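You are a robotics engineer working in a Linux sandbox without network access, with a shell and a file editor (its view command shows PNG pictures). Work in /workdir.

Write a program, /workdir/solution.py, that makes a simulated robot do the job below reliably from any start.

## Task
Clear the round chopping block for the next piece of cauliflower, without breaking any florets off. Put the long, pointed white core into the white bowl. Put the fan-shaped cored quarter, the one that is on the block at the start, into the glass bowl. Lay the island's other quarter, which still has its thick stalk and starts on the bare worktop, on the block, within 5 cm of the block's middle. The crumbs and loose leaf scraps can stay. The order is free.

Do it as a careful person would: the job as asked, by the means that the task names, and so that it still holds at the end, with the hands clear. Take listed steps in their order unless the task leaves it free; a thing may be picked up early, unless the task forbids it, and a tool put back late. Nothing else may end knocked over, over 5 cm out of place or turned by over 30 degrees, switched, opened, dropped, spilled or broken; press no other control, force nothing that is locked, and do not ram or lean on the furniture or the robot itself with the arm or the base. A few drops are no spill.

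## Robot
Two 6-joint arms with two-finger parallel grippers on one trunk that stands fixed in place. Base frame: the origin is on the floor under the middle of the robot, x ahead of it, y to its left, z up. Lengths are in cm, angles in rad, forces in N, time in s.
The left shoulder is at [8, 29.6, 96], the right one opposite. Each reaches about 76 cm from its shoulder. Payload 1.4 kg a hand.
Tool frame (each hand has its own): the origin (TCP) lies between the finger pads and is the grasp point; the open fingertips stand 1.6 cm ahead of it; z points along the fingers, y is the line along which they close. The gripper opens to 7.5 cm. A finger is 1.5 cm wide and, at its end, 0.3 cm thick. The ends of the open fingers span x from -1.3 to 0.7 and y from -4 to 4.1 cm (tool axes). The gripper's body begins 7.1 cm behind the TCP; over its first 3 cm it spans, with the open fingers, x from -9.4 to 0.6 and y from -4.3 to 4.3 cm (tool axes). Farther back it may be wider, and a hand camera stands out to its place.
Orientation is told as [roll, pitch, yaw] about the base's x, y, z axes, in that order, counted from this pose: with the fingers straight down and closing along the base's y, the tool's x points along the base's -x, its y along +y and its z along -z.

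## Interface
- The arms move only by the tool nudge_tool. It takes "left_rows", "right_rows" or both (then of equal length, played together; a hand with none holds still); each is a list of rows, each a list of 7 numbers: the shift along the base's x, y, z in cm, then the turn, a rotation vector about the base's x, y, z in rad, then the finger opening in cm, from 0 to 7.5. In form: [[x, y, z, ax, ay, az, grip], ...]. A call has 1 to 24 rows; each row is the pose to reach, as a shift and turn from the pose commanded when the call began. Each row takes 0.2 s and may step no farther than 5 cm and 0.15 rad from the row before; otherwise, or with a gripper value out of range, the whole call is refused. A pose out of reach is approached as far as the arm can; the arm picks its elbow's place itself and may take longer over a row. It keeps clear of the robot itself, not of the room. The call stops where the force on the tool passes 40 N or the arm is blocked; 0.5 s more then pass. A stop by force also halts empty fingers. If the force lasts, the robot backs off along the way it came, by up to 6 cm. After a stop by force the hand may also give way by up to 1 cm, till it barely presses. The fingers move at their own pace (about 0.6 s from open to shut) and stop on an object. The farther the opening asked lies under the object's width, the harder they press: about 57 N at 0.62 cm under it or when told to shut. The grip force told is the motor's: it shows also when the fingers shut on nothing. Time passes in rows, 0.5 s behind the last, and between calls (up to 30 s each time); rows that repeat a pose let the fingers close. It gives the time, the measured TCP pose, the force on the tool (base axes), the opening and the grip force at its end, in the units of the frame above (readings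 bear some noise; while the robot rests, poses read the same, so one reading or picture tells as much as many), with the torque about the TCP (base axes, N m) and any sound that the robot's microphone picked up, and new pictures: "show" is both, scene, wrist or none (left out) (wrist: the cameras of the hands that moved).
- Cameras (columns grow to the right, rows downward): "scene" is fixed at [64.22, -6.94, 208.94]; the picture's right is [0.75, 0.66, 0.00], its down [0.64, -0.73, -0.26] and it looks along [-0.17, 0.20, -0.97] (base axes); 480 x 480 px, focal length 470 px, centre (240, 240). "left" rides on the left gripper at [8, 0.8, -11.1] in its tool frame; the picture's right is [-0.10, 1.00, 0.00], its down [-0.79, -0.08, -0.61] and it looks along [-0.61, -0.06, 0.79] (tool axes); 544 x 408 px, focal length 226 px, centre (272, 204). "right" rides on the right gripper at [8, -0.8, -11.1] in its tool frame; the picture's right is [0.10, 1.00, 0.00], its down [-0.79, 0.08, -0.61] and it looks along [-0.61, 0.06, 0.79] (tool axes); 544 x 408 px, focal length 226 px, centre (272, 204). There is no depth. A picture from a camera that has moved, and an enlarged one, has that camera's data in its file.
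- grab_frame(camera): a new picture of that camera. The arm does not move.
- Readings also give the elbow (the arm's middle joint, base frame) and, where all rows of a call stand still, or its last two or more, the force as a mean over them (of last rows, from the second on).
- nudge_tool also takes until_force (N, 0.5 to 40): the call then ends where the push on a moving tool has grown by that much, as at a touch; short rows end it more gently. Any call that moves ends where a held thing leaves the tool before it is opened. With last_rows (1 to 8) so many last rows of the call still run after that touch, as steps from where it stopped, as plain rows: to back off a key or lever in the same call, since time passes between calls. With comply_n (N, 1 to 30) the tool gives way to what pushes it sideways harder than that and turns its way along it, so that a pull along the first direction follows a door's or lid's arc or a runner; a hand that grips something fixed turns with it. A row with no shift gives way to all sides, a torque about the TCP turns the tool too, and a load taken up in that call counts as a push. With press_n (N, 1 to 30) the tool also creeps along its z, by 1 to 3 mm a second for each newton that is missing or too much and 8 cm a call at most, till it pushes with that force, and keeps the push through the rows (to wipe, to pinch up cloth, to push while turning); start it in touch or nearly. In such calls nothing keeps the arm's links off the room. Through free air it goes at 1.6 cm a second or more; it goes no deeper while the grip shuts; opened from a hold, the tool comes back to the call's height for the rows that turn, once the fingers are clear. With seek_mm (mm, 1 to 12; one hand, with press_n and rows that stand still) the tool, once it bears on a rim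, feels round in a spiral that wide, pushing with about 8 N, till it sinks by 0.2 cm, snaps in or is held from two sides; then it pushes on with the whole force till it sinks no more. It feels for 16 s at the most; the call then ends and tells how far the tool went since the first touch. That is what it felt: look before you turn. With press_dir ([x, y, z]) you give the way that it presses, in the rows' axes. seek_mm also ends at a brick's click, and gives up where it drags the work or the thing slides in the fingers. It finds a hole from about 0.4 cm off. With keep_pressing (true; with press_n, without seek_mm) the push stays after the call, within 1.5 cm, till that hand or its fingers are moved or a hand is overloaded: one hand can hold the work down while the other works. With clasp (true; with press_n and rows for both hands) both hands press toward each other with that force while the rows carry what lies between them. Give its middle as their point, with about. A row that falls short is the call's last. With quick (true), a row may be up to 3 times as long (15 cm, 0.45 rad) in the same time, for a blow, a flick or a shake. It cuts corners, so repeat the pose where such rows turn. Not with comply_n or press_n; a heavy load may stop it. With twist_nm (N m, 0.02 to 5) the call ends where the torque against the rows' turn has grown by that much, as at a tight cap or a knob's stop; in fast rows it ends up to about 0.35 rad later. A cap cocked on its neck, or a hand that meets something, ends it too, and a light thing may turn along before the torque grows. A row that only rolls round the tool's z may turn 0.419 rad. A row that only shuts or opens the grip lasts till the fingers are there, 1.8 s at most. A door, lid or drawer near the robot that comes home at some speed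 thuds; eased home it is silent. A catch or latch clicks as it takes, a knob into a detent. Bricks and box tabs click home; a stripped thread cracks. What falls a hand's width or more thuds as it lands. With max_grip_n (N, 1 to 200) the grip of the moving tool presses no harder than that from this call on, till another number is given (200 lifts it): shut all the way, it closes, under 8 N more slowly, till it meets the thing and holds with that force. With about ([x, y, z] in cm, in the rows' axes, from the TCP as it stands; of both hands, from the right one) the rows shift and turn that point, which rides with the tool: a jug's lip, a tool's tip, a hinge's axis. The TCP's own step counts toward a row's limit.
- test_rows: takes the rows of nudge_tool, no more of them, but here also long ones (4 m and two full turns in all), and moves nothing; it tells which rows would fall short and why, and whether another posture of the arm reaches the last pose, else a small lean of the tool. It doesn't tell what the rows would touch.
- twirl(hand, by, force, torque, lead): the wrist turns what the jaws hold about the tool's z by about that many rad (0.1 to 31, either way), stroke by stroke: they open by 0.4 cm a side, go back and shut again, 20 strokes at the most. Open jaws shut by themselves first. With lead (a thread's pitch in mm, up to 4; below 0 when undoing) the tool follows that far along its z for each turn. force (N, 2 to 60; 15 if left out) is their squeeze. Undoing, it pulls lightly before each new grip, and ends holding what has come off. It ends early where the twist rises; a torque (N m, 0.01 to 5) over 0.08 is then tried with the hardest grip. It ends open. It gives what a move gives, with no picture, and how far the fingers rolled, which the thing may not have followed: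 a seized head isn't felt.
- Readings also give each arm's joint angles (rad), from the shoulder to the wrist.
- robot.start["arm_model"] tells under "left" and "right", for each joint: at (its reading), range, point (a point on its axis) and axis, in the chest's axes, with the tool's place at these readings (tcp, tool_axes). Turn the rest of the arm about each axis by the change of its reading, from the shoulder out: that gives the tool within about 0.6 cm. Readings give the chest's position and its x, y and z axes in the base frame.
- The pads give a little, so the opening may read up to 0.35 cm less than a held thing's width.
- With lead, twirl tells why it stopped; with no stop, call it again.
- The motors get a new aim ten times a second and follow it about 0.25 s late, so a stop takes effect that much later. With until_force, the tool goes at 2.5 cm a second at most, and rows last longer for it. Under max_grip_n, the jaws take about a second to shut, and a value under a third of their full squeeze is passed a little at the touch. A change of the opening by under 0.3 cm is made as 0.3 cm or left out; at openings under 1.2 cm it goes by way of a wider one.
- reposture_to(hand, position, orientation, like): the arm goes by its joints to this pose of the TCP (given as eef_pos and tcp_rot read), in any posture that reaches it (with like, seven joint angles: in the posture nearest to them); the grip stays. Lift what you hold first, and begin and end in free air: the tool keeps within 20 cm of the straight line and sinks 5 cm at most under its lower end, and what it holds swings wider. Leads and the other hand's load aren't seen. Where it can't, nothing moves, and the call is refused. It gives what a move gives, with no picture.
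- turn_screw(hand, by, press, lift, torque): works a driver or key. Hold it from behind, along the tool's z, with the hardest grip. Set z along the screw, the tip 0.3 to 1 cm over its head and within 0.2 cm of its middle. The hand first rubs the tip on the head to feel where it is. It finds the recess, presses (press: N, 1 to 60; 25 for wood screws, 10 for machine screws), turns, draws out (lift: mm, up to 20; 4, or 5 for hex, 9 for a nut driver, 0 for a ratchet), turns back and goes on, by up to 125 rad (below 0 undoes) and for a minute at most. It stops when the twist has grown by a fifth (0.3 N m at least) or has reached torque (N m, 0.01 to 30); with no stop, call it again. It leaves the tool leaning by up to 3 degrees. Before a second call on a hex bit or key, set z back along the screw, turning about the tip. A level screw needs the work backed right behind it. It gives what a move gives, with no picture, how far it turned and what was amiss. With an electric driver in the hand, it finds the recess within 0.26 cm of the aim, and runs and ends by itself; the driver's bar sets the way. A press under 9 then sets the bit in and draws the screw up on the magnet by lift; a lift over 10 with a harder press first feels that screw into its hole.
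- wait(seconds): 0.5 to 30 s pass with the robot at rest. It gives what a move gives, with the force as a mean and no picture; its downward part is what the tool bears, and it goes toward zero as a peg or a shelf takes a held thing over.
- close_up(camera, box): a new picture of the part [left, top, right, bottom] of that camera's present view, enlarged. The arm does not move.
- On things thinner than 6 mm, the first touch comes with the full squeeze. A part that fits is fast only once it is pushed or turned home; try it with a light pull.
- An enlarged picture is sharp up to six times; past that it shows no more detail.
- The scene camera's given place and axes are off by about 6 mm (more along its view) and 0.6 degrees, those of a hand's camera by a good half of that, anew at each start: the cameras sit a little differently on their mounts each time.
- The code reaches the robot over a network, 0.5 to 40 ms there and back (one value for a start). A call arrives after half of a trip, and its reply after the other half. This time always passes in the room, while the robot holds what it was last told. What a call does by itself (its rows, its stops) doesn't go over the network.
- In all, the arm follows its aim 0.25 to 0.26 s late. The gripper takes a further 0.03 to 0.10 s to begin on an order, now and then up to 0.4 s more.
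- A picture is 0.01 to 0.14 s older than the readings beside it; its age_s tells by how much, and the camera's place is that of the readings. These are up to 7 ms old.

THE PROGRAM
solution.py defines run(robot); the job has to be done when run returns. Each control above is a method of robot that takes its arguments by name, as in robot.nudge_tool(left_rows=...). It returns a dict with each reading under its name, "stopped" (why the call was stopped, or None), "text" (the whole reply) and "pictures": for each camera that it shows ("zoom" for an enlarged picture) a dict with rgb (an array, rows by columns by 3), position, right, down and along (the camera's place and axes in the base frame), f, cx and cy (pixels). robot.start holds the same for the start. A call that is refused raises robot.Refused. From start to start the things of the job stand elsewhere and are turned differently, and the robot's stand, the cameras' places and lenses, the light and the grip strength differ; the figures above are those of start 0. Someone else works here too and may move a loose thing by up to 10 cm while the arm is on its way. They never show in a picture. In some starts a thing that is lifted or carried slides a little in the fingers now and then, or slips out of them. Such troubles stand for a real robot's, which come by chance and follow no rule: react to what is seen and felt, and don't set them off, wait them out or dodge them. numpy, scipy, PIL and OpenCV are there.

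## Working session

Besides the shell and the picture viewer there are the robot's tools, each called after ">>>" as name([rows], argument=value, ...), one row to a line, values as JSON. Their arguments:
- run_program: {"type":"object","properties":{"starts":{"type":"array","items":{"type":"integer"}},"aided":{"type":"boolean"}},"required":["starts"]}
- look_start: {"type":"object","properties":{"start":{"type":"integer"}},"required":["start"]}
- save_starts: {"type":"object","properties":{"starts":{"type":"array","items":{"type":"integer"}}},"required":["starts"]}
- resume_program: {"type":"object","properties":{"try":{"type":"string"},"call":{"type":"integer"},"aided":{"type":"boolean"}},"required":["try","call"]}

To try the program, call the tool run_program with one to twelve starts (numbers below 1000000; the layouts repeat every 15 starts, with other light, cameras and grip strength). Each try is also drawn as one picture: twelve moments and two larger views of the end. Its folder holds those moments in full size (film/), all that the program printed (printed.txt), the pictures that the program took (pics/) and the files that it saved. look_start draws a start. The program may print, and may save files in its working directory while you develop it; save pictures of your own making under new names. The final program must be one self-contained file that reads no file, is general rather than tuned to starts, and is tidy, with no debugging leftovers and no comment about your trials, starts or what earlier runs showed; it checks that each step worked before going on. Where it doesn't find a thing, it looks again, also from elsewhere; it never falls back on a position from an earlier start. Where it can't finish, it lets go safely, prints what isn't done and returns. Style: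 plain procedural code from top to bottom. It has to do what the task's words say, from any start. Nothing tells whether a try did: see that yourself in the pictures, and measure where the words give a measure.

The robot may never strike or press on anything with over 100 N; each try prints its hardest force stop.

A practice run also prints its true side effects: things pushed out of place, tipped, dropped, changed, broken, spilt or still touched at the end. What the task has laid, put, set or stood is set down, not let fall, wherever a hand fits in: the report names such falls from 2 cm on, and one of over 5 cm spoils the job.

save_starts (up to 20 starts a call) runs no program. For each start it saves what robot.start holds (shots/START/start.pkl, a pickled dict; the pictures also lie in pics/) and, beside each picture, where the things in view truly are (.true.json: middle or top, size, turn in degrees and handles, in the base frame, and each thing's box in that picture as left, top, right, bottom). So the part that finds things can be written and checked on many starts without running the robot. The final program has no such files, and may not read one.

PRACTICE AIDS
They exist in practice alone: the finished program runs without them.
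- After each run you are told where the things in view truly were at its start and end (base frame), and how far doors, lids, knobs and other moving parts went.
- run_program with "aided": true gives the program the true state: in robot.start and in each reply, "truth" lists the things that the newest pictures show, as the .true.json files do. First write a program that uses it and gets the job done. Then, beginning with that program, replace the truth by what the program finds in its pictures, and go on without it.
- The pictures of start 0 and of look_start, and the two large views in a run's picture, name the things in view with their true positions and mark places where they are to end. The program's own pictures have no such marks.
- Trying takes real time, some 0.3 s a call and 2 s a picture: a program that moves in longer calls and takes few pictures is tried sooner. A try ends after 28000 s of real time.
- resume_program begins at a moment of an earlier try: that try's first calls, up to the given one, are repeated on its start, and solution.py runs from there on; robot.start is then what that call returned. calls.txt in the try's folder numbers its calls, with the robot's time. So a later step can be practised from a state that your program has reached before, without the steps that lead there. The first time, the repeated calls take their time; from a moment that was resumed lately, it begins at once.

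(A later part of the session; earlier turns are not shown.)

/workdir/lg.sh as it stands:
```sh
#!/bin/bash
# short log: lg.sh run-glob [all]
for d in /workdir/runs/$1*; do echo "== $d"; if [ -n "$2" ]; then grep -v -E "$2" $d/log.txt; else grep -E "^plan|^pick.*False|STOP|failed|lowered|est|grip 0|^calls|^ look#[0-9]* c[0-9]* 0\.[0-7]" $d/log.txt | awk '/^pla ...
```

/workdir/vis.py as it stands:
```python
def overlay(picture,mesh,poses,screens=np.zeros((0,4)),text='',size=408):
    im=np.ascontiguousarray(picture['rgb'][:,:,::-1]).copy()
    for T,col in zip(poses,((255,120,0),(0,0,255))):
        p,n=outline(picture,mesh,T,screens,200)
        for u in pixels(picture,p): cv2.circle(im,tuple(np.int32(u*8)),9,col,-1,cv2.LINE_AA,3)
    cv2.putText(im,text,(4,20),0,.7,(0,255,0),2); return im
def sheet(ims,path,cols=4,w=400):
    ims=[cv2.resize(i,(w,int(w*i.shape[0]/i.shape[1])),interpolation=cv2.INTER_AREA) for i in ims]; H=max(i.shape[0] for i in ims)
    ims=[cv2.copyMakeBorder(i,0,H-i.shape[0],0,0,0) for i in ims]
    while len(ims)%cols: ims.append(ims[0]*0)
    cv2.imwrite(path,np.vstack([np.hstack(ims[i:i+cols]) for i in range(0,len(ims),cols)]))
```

>>> run_program(starts=[5,6,1,2], aided=true)

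```text
start 5: the program ran to its end; ended at 187 s after 153 calls; force stops 0; side effects: none; picture: runs/017_start5/film.png
truly, at the start (base frame, cm): cauliflower core middle [56.2, 4.8, 102.0], turned 90.0 degrees; white bowl middle [70.0, -32.0, 95.9], turned 90.0 degrees; cored cauliflower quarter middle [55.4, -13.2, 105.4], turned 90.0 degrees; glass bowl middle [45.5, -51.4, 96.1], turned -13.0 degrees; cauliflower quarter middle [40.0, -21.1, 98.4], turned -90.0 degrees; chopping block top [60.0, 0.0, 99.2], turned 90.0 degrees; cauliflower floret middle [37.8, -24.0, 96.5], turned -90.0 degrees; cauliflower leaf middle [42.7, -24.8, 96.7], turned -90.0 degrees; cauliflower floret middle [37.2, -22.6, 94.4], turned -90.0 degrees; cauliflower floret middle [42.6, -23.6, 96.4], turned -90.0 degrees; cauliflower floret middle [42.8, -22.4, 94.2], turned -90.0 degrees; cauliflower floret middle [37.3, -19.0, 94.0], turned -90.0 degrees; cauliflower floret middle [42.3, -18.6, 93.9], turned -90.0 degrees; cauliflower floret middle [39.6, -15.6, 95.1], turned -90.0 degrees; east island top drawer middle [55.2, 25.0, 76.2], slid to 0.0 (shut 0.0, open 42.0); small leaf scrap middle [49.2, -2.4, 99.5], turned 90.0 degrees
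truly, at the end (base frame, cm): cauliflower core middle [70.0, -31.8, 95.7], turned 125.0 degrees; white bowl middle [70.0, -32.0, 95.9], turned 90.0 degrees; cored cauliflower quarter middle [45.4, -49.9, 98.2], turned 1.0 degrees; glass bowl middle [45.6, -51.4, 96.1], turned -14.0 degrees; cauliflower quarter middle [60.6, 0.5, 106.2], turned -81.0 degrees; chopping block top [60.0, 0.0, 99.2], turned 90.0 degrees; cauliflower floret middle [40.4, -52.6, 98.4], turned 1.0 degrees; cauliflower floret middle [41.4, -49.5, 96.1], turned 1.0 degrees; cauliflower floret middle [42.4, -54.0, 95.9], turned 1.0 degrees; cauliflower floret middle [44.8, -47.9, 94.9], turned 1.0 degrees; cauliflower floret middle [46.9, -46.9, 97.1], turned 1.0 degrees; cauliflower floret middle [46.3, -53.5, 94.7], turned 1.0 degrees; cauliflower floret middle [48.3, -51.6, 95.4], turned 1.0 degrees; cauliflower leaf middle [49.3, -53.5, 94.1], turned 1.0 degrees
truly, parts that move: east island top drawer slides from 0 (shut) to 420 (open) mm: 0 at the start, 0 to 0 on the way, 0 at the end; west island top drawer slides from 0 (shut) to 420 (open) mm: 0 at the start, 0 to 0 on the way, 0 at the end

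start 6: the program ran to its end; ended at 529 s after 441 calls; force stops 0; side effects: floret b6 was pushed out of place; floret b6 came off; picture: runs/017_start6/film.png
truly, at the start (base frame, cm): cauliflower core middle [61.2, 29.8, 102.0], turned 90.0 degrees; white bowl middle [75.0, -7.0, 95.9], turned 90.0 degrees; cored cauliflower quarter middle [60.4, 11.8, 105.4], turned 90.0 degrees; glass bowl middle [51.6, -14.5, 96.1], turned 7.0 degrees; cauliflower quarter middle [45.0, 3.9, 98.4], turned -90.0 degrees; chopping block top [65.0, 25.0, 99.2], turned 90.0 degrees; cauliflower floret middle [44.6, 9.4, 95.1], turned -90.0 degrees; small leaf scrap middle [54.2, 22.6, 99.5], turned 90.0 degrees; cauliflower floret middle [42.3, 6.0, 94.0], turned -90.0 degrees; green leaf scrap middle [53.8, 17.9, 99.7], turned 90.0 degrees; cauliflower floret middle [47.3, 6.4, 93.9], turned -90.0 degrees; cauliflower floret middle [42.2, 2.4, 94.4], turned -90.0 degrees; cauliflower floret middle [47.8, 2.6, 94.2], turned -90.0 degrees; cauliflower floret middle [42.8, 1.0, 96.5], turned -90.0 degrees; cauliflower floret middle [47.6, 1.4, 96.4], turned -90.0 degrees; cauliflower leaf middle [47.7, 0.2, 96.7], turned -90.0 degrees
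truly, at the end (base frame, cm): cauliflower core middle [76.4, -8.4, 94.9], turned 83.0 degrees; white bowl middle [75.0, -7.0, 95.9], turned 90.0 degrees; cored cauliflower quarter middle [50.4, -14.8, 98.2], turned 89.0 degrees; glass bowl middle [51.6, -14.5, 96.1], turned 7.0 degrees; cauliflower quarter middle [46.5, 3.2, 98.4], turned -93.0 degrees; chopping block top [65.0, 25.0, 99.2], turned 90.0 degrees; small leaf scrap middle [54.2, 22.6, 99.5], turned 90.0 degrees; cauliflower floret middle [52.9, -19.9, 98.4], turned 89.0 degrees; cauliflower floret middle [49.9, -18.7, 96.0], turned 89.0 degrees; green leaf scrap middle [53.8, 17.9, 99.7], turned 90.0 degrees; cauliflower floret middle [47.5, -13.1, 97.1], turned 89.0 degrees; cauliflower floret middle [48.5, -15.2, 94.8], turned 89.0 degrees
truly, parts that move: west island top drawer slides from 0 (shut) to 420 (open) mm: 0 at the start, 0 to 0 on the way, 0 at the end
Not done: the stalk quarter was not seen on the middle of the block.

start 1: the program ran to its end; ended at 643 s after 540 calls; force stops 6, the hardest at 42 N; side effects: core was dropped, not set down; cauliflower core was let fall 8 cm into its place; picture: runs/017_start1/film.png
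truly, at the start (base frame, cm): cauliflower core middle [56.2, 44.8, 102.0], turned 90.0 degrees; white bowl middle [70.0, 8.0, 95.9], turned 90.0 degrees; cored cauliflower quarter middle [55.4, 26.8, 105.4], turned 90.0 degrees; glass bowl middle [45.6, -4.5, 96.1], turned 76.0 degrees; cauliflower quarter middle [40.0, 18.9, 98.4], turned -90.0 degrees; chopping block top [60.0, 40.0, 99.2], turned 90.0 degrees; small leaf scrap middle [49.2, 37.6, 99.5], turned 90.0 degrees; cauliflower floret middle [39.6, 24.4, 95.1], turned -90.0 degrees; green leaf scrap middle [48.8, 32.9, 99.7], turned 90.0 degrees; cauliflower floret middle [37.3, 21.0, 94.0], turned -90.0 degrees; cauliflower floret middle [42.3, 21.4, 93.9], turned -90.0 degrees; cauliflower floret middle [37.2, 17.4, 94.4], turned -90.0 degrees; cauliflower floret middle [52.5, 28.6, 104.6], turned 90.0 degrees; cauliflower floret middle [37.8, 16.0, 96.5], turned -90.0 degrees; cauliflower floret middle [42.8, 17.6, 94.2], turned -90.0 degrees; cauliflower floret middle [53.5, 27.0, 102.0], turned 90.0 degrees
truly, at the end (base frame, cm): cauliflower core middle [51.8, 43.5, 99.2], turned 34.0 degrees; white bowl middle [70.0, 8.0, 95.9], turned 90.0 degrees; cored cauliflower quarter middle [44.4, -4.1, 98.3], turned 45.0 degrees; glass bowl middle [45.6, -4.5, 96.1], turned 76.0 degrees; cauliflower quarter middle [40.0, 18.9, 98.4], turned -90.0 degrees; chopping block top [60.0, 40.0, 99.2], turned 90.0 degrees; small leaf scrap middle [49.4, 37.4, 99.5], turned 95.0 degrees; green leaf scrap middle [48.8, 32.9, 99.7], turned 90.0 degrees; cauliflower floret middle [39.6, 24.4, 95.1], turned -90.0 degrees; cauliflower floret middle [37.3, 21.0, 94.0], turned -90.0 degrees; cauliflower floret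 middle [42.3, 21.4, 93.9], turned -90.0 degrees; cauliflower floret middle [37.2, 17.4, 94.4], turned -90.0 degrees; cauliflower floret middle [37.8, 16.0, 96.5], turned -90.0 degrees; cauliflower floret middle [42.6, 16.4, 96.4], turned -90.0 degrees; cauliflower floret middle [42.8, 17.6, 94.2], turned -90.0 degrees; pale leaf rib middle [56.8, 34.3, 99.8], turned 90.0 degrees
Not done: the core was not seen in the white bowl.
Not done: the stalk quarter was not seen on the middle of the block.

start 2: the program ran to its end; ended at 283 s after 226 calls; force stops 1, the hardest at 40 N; side effects: none; picture: runs/017_start2/film.png
truly, at the start (base frame, cm): cauliflower core middle [56.2, 44.8, 102.0], turned 90.0 degrees; white bowl middle [70.0, 8.0, 95.9], turned 90.0 degrees; cored cauliflower quarter middle [55.4, 26.8, 105.4], turned 90.0 degrees; glass bowl middle [44.8, -4.2, 96.1], turned -11.0 degrees; cauliflower quarter middle [40.0, 18.9, 98.4], turned -90.0 degrees; chopping block top [60.0, 40.0, 99.2], turned 90.0 degrees; small leaf scrap middle [49.2, 37.6, 99.5], turned 90.0 degrees; cauliflower floret middle [39.6, 24.4, 95.1], turned -90.0 degrees; green leaf scrap middle [48.8, 32.9, 99.7], turned 90.0 degrees; cauliflower floret middle [37.3, 21.0, 94.0], turned -90.0 degrees; cauliflower floret middle [42.3, 21.4, 93.9], turned -90.0 degrees; cauliflower floret middle [37.2, 17.4, 94.4], turned -90.0 degrees; cauliflower floret middle [52.5, 28.6, 104.6], turned 90.0 degrees; cauliflower floret middle [37.8, 16.0, 96.5], turned -90.0 degrees; cauliflower floret middle [42.8, 17.6, 94.2], turned -90.0 degrees; cauliflower floret middle [53.5, 27.0, 102.0], turned 90.0 degrees
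truly, at the end (base frame, cm): cauliflower core middle [69.2, 7.5, 95.7], turned 130.0 degrees; white bowl middle [70.0, 8.0, 95.9], turned 90.0 degrees; cored cauliflower quarter middle [44.2, -2.7, 98.2], turned 34.0 degrees; glass bowl middle [44.8, -4.1, 96.1], turned -11.0 degrees; cauliflower quarter middle [60.7, 41.0, 106.3], turned -57.0 degrees; chopping block top [60.0, 40.0, 99.2], turned 90.0 degrees; small leaf scrap middle [49.2, 37.6, 99.5], turned 90.0 degrees; green leaf scrap middle [48.8, 32.9, 99.7], turned 90.0 degrees; cauliflower floret middle [57.6, 45.1, 102.6], turned -57.0 degrees; cauliflower crumb middle [56.2, 51.4, 99.3], turned 90.0 degrees; cauliflower floret middle [57.5, 41.0, 101.6], turned -57.0 degrees; pale leaf rib middle [56.8, 34.3, 99.8], turned 90.0 degrees; cauliflower crumb middle [58.4, 37.1, 99.4], turned 90.0 degrees; cauliflower floret middle [59.4, 38.0, 102.4], turned -57.0 degrees; cauliflower floret middle [60.5, 37.2, 104.6], turned -57.0 degrees; cauliflower floret middle [61.6, 44.1, 101.6], turned -57.0 degrees
truly, parts that move: west island top drawer slides from 0 (shut) to 420 (open) mm: 0 at the start, 0 to 0 on the way, 0 at the end
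```

```bash
cd /workdir
./lg.sh 017_start1 | head -40; ./lg.sh 017_start2
```

```text
== /workdir/runs/017_start1
plan cored quarter left 1.8/2.5 g[-13 -37 14] z[ 0.69 0.57 -0.44] y[0.17 0.46 0.87] rel z 97.6 tilt 38
 grip 0 c22 w6.77 F27.5 dz 0.0
 lowered c42 off [-0.2 0.3 -0.4] com [45.7 -4.2 97.2] F [-8.5, 8.7, -7.1]
 est [46.9 -3.2 98.9] T[46.8, -2.8, 98.8] y48 t37 T[45.6, -4.5, 96.1] y76 t0
plan core left 1.4/2.2 g[-8 4 8] z[ 0.45 0.09 -0.89] y[0.87 0.17 0.46] rel z 99.4 tilt 65
 grip 0 c79 w3.28 F24.6 dz 0.0
 STOP c84 stopped in row 4 (left hand): the held thing left the tool; the commanded pose is now the measured one [1.1, -0.1, 1.5]
 travel failed c84 err 38.8 [0.19 0.61 0.64 1.31 0.01 1.58] [-0.32 0.87 0.55 0.55 -0.03 0.09]
 grip 0 c85 w0.0 F44.2 dz 0.0
plan core left 4.6/2.9 g[ 3 -22 10] z[ 0.38 0.37 -0.85] y[0.87 0.15 0.46] rel z 99.8 tilt 88
pick c124 False
plan core left 4.3/5.0 g[ 6 18 1] z[ 0.47 0.1 -0.88] y[-0.88 0.1 -0.46] rel z 97.8 tilt 93
 look#44 c157 0.79/3 step [-0. -0. 0.] 0d miss [ 0.06 -0.26 -2.44] [ 1. -0. 0.] w5.99 T[54.1, 44.3, 99.2] y75 t124
 STOP c172 stopped in row 4 (left hand): the force on the tool passed its limit at 41 N (the readings are from after the stop); the commanded pose is 
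pick c172 False
plan core left 6.4/5.7 g[ 8 16 0] z[ 0.52 0.09 -0.85] y[-0.81 0.37 -0.46] rel z 98.2 tilt 92
pick c208 False
plan core left 4.8/5.1 g[ 6 15 -1] z[ 0.4 0.13 -0.91] y[-0.85 0.42 -0.31] rel z 97.3 tilt 118
pick c244 False
plan core left 4.5/2.2 g[ -1 -10 5] z[ 0.51 0.14 -0.85] y[ 0.84 -0.28 0.46] rel z 99.4 tilt 87
 look#77 c257 0.73/3 step [-0.8 -0.5 0.1] 2d miss [ -0.09 0.16 -11.48] [-1. -1. 1.] w7.51 T[51.0, 43.8, 99.2] y63 t124
plan core left 4.3/2.2 g[-1 -8 4] z[ 0.48 -0. -0.88] y[ 0.84 -0.28 0.46] rel z 99.2 tilt 76
 look#78 c261 0.71/3 step [-0. -0.3 0.2] 0d miss [-0.1 -0.07 -6.15] [ 0. -1. -0.] w5.99 T[51.0, 43.8, 99.2] y63 t124
 look#79 c265 0.70/3 step [ 0.1 -0.1 0.1] 0d miss [-0.01 -0.17 -3.41] [0. 0. 0.] w5.99 T[51.0, 43.8, 99.2] y63 t124
 look#80 c269 0.76/3 step [-0. -0.1 0.1] 1d miss [ 0.28 0.36 -2.48] [-1. 0. 1.] w5.99 T[51.0, 43.8, 99.2] y64 t124
 look#81 c273 0.78/3 step [ 0. -0. 0.2] 1d miss [ 0.48 0.46 -2.47] [-1. 1. 1.] w5.98 T[51.0, 43.7, 99.2] y65 t124
 look#82 c277 0.75/3 step [-0.2 0. 0.2] 0d miss [ 0.54 0.5 -2.08] [-1. 1. 0.] w5.98 T[51.0, 43.7, 99.2] y66 t124
 look#83 c281 0.67/3 step [-0.1 -0.2 0. ] 6d miss [ 0.56 1.5 -1.21] [-3. -1. 6.] w5.96 T[51.1, 43.4, 99.2] y75 t124
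 STOP c282 stopped in row 3 (left hand): the force on the tool passed its limit at 40 N (the readings are from after the stop); the commanded pose is 
pick c282 False
plan core left 2.7/2.1 g[ 5 -23 12] z[ 0.47 0.1 -0.88] y[ 0.88 -0.09 0.46] rel z 99.3 tilt 99
pick c314 False
plan core left 6.2/4.0 g[ 1 14 -4] z[ 0.66 -0.16 -0.73] y[-0.31 0.83 -0.46] rel z 97.5 tilt 139
 look#100 c327 0.71/3 step [-1.5 1. 0. ] 8d miss [ 1.08 1.66 -10.79] [-0. -3. 7.] w7.51 T[51.8, 43.5, 99.2] y34 t124
plan core left 4.1/4.8 g[-2 14 -6] z[ 0.52 -0.01 -0.85] y[-0.5 0.8 -0.31] rel z 97.9 tilt 134
 look#101 c331 0.71/3 step [0.5 0.1 0.3] 3d miss [ 0.32 -0.55 -6.04] [-1. -1. -3.] w5.99 T[51.8, 43.5, 99.2] y34 t124
 look#102 c335 0.78/3 step [-0.2 0.4 0.1] 3d miss [ 0.24 0.17 -2.91] [-2. 1. 2.] w5.99 T[51.8, 43.5, 99.2] y34 t124
 look#104 c341 0.76/3 step [-0.3 0. 0.1] 2d miss [-0.04 0.21 -1.77] [-0. -1. 2.] w5.99 T[51.8, 43.5, 99.2] y34 t124
 look#106 c348 0.72/3 step [ 0. -0. -0.1] 0d miss [-0.9 -0.55 -0.92] [ 1. -2. 0.] w5.98 T[51.8, 43.5, 99.2] y34 t124
== /workdir/runs/017_start2
plan cored quarter left 1.8/2.7 g[-27 -25 11] z[ 0.88 0.13 -0.45] y[0.4 0.26 0.88] rel z 98.1 tilt 38
 grip 0 c30 w6.97 F26.3 dz 0.0
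 lowered c49 off [ 0.2 -0.3 -1.1] com [46.4 -4.7 97.1] F [-3.1, 2.1, -3.6]
 est [47.3 -4.1 99.3] T[46.1, -3.6, 99.3] y42 t32 T[44.8, -4.2, 96.1] y-11 t0
plan core left 1.4/2.1 g[-8 4 8] z[ 0.45 0.1 -0.89] y[0.87 0.18 0.46] rel z 99.2 tilt 60
 grip 0 c75 w3.5 F22.6 dz 0.0
 STOP c76 stopped in row 6 (left hand): the held thing left the tool; the commanded pose is now the measured one [0.5, 0.3, 0.6]
 grip 0 c77 w0.0 F27.8 dz 0.0
pick c77 False
plan core left 3.1/3.2 g[-5 18 9] z[ 0.36 0.39 -0.85] y[-0.86 -0.22 -0.46] rel z 96.7 tilt 43
 STOP c114 stopped in row 1 (left hand): the force on the tool passed its limit at 40 N (the readings are from after the stop); the commanded pose is 
 grip 0 c114 w4.62 F0.1 dz 0.0
plan core left 1.9/2.1 g[ -5 -18 9] z[ 0.48 0.05 -0.88] y[0.81 0.36 0.46] rel z 99.3 tilt 63
 grip 0 c161 w3.07 F24.4 dz 0.0
 look#43 c165 0.79/3 step [0.4 0. 0.2] 5d miss [-0.02 0.16 -0.59] [-2. 1. -4.] w3.01 T[56.9, 43.7, 103.2] y113 t12
 look#44 c170 0.76/3 step [ 0.4 -0.1 0.8] 13d miss [ 0.13 -0.03 -1.1 ] [8. 9. 0.] w3.01 T[67.3, 8.4, 107.8] y146 t63
 look#45 c174 0.67/3 step [-0. -0. -0.] 1d miss [ 0.12 -0.02 -1.11] [ 8. 8. -0.] w3.01 T[67.1, 9.4, 107.5] y124 t58
 lowered c183 off [ 0.1 -0.2 0.4] com [70.4 7.9 99.2] F [-1.1, 0.5, -0.6]
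 est [68.4 8.6 98.5] T[66.9, 9.4, 98.6] y133 t46 T[70.0, 8.0, 95.9] y90 t0
plan stalk quarter left 0.3/1.0 g[-24 -23 32] z[ 0.78 -0.16 -0.6 ] y[0.58 0.55 0.61] rel z 102.6 tilt 1
 grip 0 c204 w7.04 F24.0 dz 0.0
 lowered c218 off [1. 0.2 0.6] com [ 61.6 40.8 103.2] F [2.9, -0.3, 0.7]
 est [ 60.9 40. 106.8] T[60.6, 40.6, 106.3] y-57 t4 
calls 226
```

```bash
cd /workdir && ./lg.sh 017_start6 "^ match|^ vessels|^ fingers" | awk '/^ lowered/{c++} c>=2' | head -48
```

```text
 lowered c100 off [ 0.3 -0.2 -1.3] com [69.3 -5.7 99. ] F [-2.0, 0.8, -1.9]
 est [69.2 -5. 97.3] T[68.9, -5.0, 98.7] y-162 t86 T[75.0, -7.0, 95.9] y90 t0
placed c101 [69.3 -5.7 99. ]
 grip 6.0 c102 w6.05 F0.2 dz -0.3
survey c111 ['stalk quarter'] {'cored quarter', 'core'}
plan stalk quarter left 1.8/1.0 g[-24 -23 32] z[ 0.79 -0.15 -0.6 ] y[0.57 0.54 0.62] rel z 102.6 tilt 1
 look#24 c113 0.93/1 step [-0.3 0.4 0. ] 1d miss [ 0.15 0.37 -10.97] [0. 1. 0.] w7.49 T[45.0, 3.9, 98.4] y-90 t0
plan stalk quarter left 0.3/1.0 g[-24 -23 32] z[ 0.79 -0.16 -0.59] y[0.57 0.54 0.62] rel z 102.6 tilt 0
 look#25 c116 0.95/1 step [ 0.1 -0.2 -0.1] 0d miss [-0.12 -0.09 -5.96] [ 0. -1. 0.] w7.49 T[45.0, 3.9, 98.4] y-90 t0
 look#26 c120 0.95/1 step [ 0. -0. -0.] 0d miss [-0.05 -0.07 -3.3 ] [ 0. -0. 0.] w7.49 T[45.0, 3.9, 98.4] y-90 t0
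 look#27 c124 0.92/1 step [-0.1 0.1 0.1] 0d miss [ 0.08 0.09 -1.6 ] [ 0. -0. -0.] w7.49 T[45.0, 3.9, 98.4] y-90 t0
 look#28 c127 0.88/1 step [ 0. 0. -0.1] 0d miss [-0.12 0.1 0.09] [-0. -0. -0.] w7.49 T[45.0, 3.9, 98.4] y-90 t0
 grip 0 c128 w0.0 F28.8 dz 0.0
pick c128 False
 grip 7.5 c129 w7.42 F0.0 dz -2.5
survey c135 ['stalk quarter'] {'cored quarter', 'core'}
plan stalk quarter left 3.3/1.0 g[-24 -23 32] z[ 0.79 -0.11 -0.6 ] y[0.54 0.57 0.62] rel z 102.6 tilt 1
 look#33 c138 0.96/1 step [-0.1 0.1 0.1] 0d miss [ -0.2 0.04 -11.06] [ 0. -0. -0.] w7.42 T[46.0, 4.3, 98.4] y-87 t0
plan stalk quarter left 1.8/1.0 g[-24 -23 32] z[ 0.8 -0.11 -0.6 ] y[0.54 0.57 0.62] rel z 102.6 tilt 1
 look#34 c142 0.84/3 step [ 0.1 -0.1 -0. ] 1d miss [ 0.13 -0.19 -5.91] [ 1. -0. 1.] w7.42 T[46.0, 4.3, 98.4] y-87 t0
 look#35 c145 0.91/2 step [-0.1 0.2 0. ] 1d miss [ 0.13 0.07 -3.29] [ 0. 1. -1.] w7.42 T[46.0, 4.3, 98.4] y-87 t0
 look#36 c149 0.92/1 step [ 0. -0. -0.1] 0d miss [-0.08 -0.11 -1.49] [-0. -0. -0.] w7.42 T[46.0, 4.3, 98.4] y-87 t0
 look#37 c152 0.89/1 step [-0. 0. -0.] 0d miss [-0.01 -0.06 0.17] [-0. 0. 0.] w7.42 T[46.0, 4.3, 98.4] y-87 t0
 grip 0 c153 w2.92 F24.2 dz 0.0
pick c153 False
 grip 7.5 c154 w7.49 F0.1 dz -2.5
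survey c161 ['stalk quarter'] {'cored quarter', 'core'}
plan stalk quarter left 4.0/1.7 g[-17 -31 28] z[ 0.74 -0.56 -0.37] y[0.65 0.44 0.62] rel z 102.7 tilt 3
 look#42 c164 0.88/1 step [-0.1 -0.4 -0.1] 1d miss [ -0.31 0. -11.27] [ 0. -1. 0.] w7.49 T[46.0, 4.3, 98.4] y-87 t0
plan stalk quarter left 2.5/1.7 g[-17 -31 28] z[ 0.74 -0.56 -0.38] y[0.65 0.44 0.62] rel z 102.7 tilt 3
 look#43 c168 0.88/1 step [ 0.1 -0.1 0. ] 1d miss [-0.16 0.24 -6.05] [-0. -1. -0.] w7.49 T[46.0, 4.3, 98.4] y-87 t0
 look#44 c172 0.92/1 step [-0.1 0. 0. ] 0d miss [-0.34 0.35 -3.4 ] [-0. -1. -0.] w7.49 T[46.0, 4.3, 98.4] y-87 t0
 look#45 c174 0.90/1 step [-0.1 -0. 0. ] 0d miss [-0. 0.14 -3.5 ] [-0. -0. -0.] w7.49 T[46.0, 4.3, 98.4] y-87 t0
 look#46 c178 0.91/2 step [ 0.2 -0. 0.5] 7d miss [ 0.62 -0.11 -2.32] [ 4. -4. 2.] w7.49 T[46.6, 3.9, 98.4] y-81 t0
 look#47 c181 0.95/1 step [-0.1 -0.2 -0. ] 1d miss [-0.16 0.12 -1.78] [ 0. -1. 0.] w7.49 T[46.6, 3.9, 98.4] y-81 t0
 look#48 c185 1.00/1 step [ 0.1 -0. -0. ] 0d miss [-0.17 0.01 0.05] [-0. -0. -0.] w7.49 T[46.6, 3.9, 98.4] y-81 t0
 grip 0 c186 w2.66 F24.6 dz 0.0
pick c186 False
 grip 7.5 c187 w7.49 F0.0 dz -3.0
survey c196 ['stalk quarter'] {'cored quarter', 'core'}
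plan stalk quarter left 4.8/1.0 g[-24 -23 32] z[ 0.8 -0.05 -0.6 ] y[0.5 0.61 0.62] rel z 102.6 tilt 1
 look#50 c198 0.90/1 step [-0.3 0.4 0. ] 1d miss [ 0.37 0.2 -10.75] [ 1. 2. -0.] w7.49 T[46.5, 3.9, 98.4] y-83 t0
plan stalk quarter left 3.3/1.0 g[-24 -23 32] z[ 0.81 -0.06 -0.59] y[0.5 0.61 0.62] rel z 102.6 tilt 1
 look#51 c202 0.91/1 step [ 0.1 -0.2 -0.1] 0d miss [ 0.02 -0.11 -5.92] [ 0. -0. 0.] w7.49 T[46.5, 3.9, 98.4] y-83 t0
 look#52 c206 0.91/1 step [ 0.1 0. -0. ] 0d miss [ 0.07 -0.16 -3.39] [ 0. -0. 0.] w7.49 T[46.5, 3.9, 98.4] y-83 t0
 look#53 c210 0.93/1 step [-0. 0. -0.] 0d miss [-0.38 0.14 -1.65] [ 0. -0. -1.] w7.49 T[46.5, 3.9, 98.4] y-83 t0
 look#54 c212 0.90/1 step [0. 0.1 0. ] 0d miss [ 0.21 -0.05 0.06] [-0. 1. -0.] w7.49 T[46.5, 3.9, 98.4] y-83 t0
 grip 0 c213 w3.17 F24.2 dz 0.0
```

```bash
cd /workdir; ls; wc -l p*.py dbg.py vis.py; cat build.sh
```

```text
anti.py
build.sh
carve.py
dbg.py
exp.py
glib.py
grasps.txt
gsearch.py
kin.py
lg.sh
mesh.py
mkshapes.py
mont.py
mot.py
mvs.py
p0_head.py
p1_shapes.py
p2_geom.py
p3_vision.py
p4_plan.py
p5_job.py
pics
planes.py
runs
sfm1.py
sfm2.py
sfm3.py
shape.py
shots
showmesh.py
slices.py
solution.py
start0
t1.py
t10.py
t11.py
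t12.py
t13.py
t14.py
t15.py
t2.py
t3.py
t4.py
t5.py
t6.py
t7.py
t8.py
t9.py
tmp
util.py
views.py
views2.py
vis.py
   45 p0_head.py
   94 p1_shapes.py
  153 p2_geom.py
  362 p3_vision.py
  204 p4_plan.py
  279 p5_job.py
   33 planes.py
   85 dbg.py
   11 vis.py
 1266 total
#!/bin/bash
cd /workdir; python mkshapes.py; cat p0_head.py p1_shapes.py p2_geom.py p3_vision.py p4_plan.py p5_job.py $@ > solution.py
```

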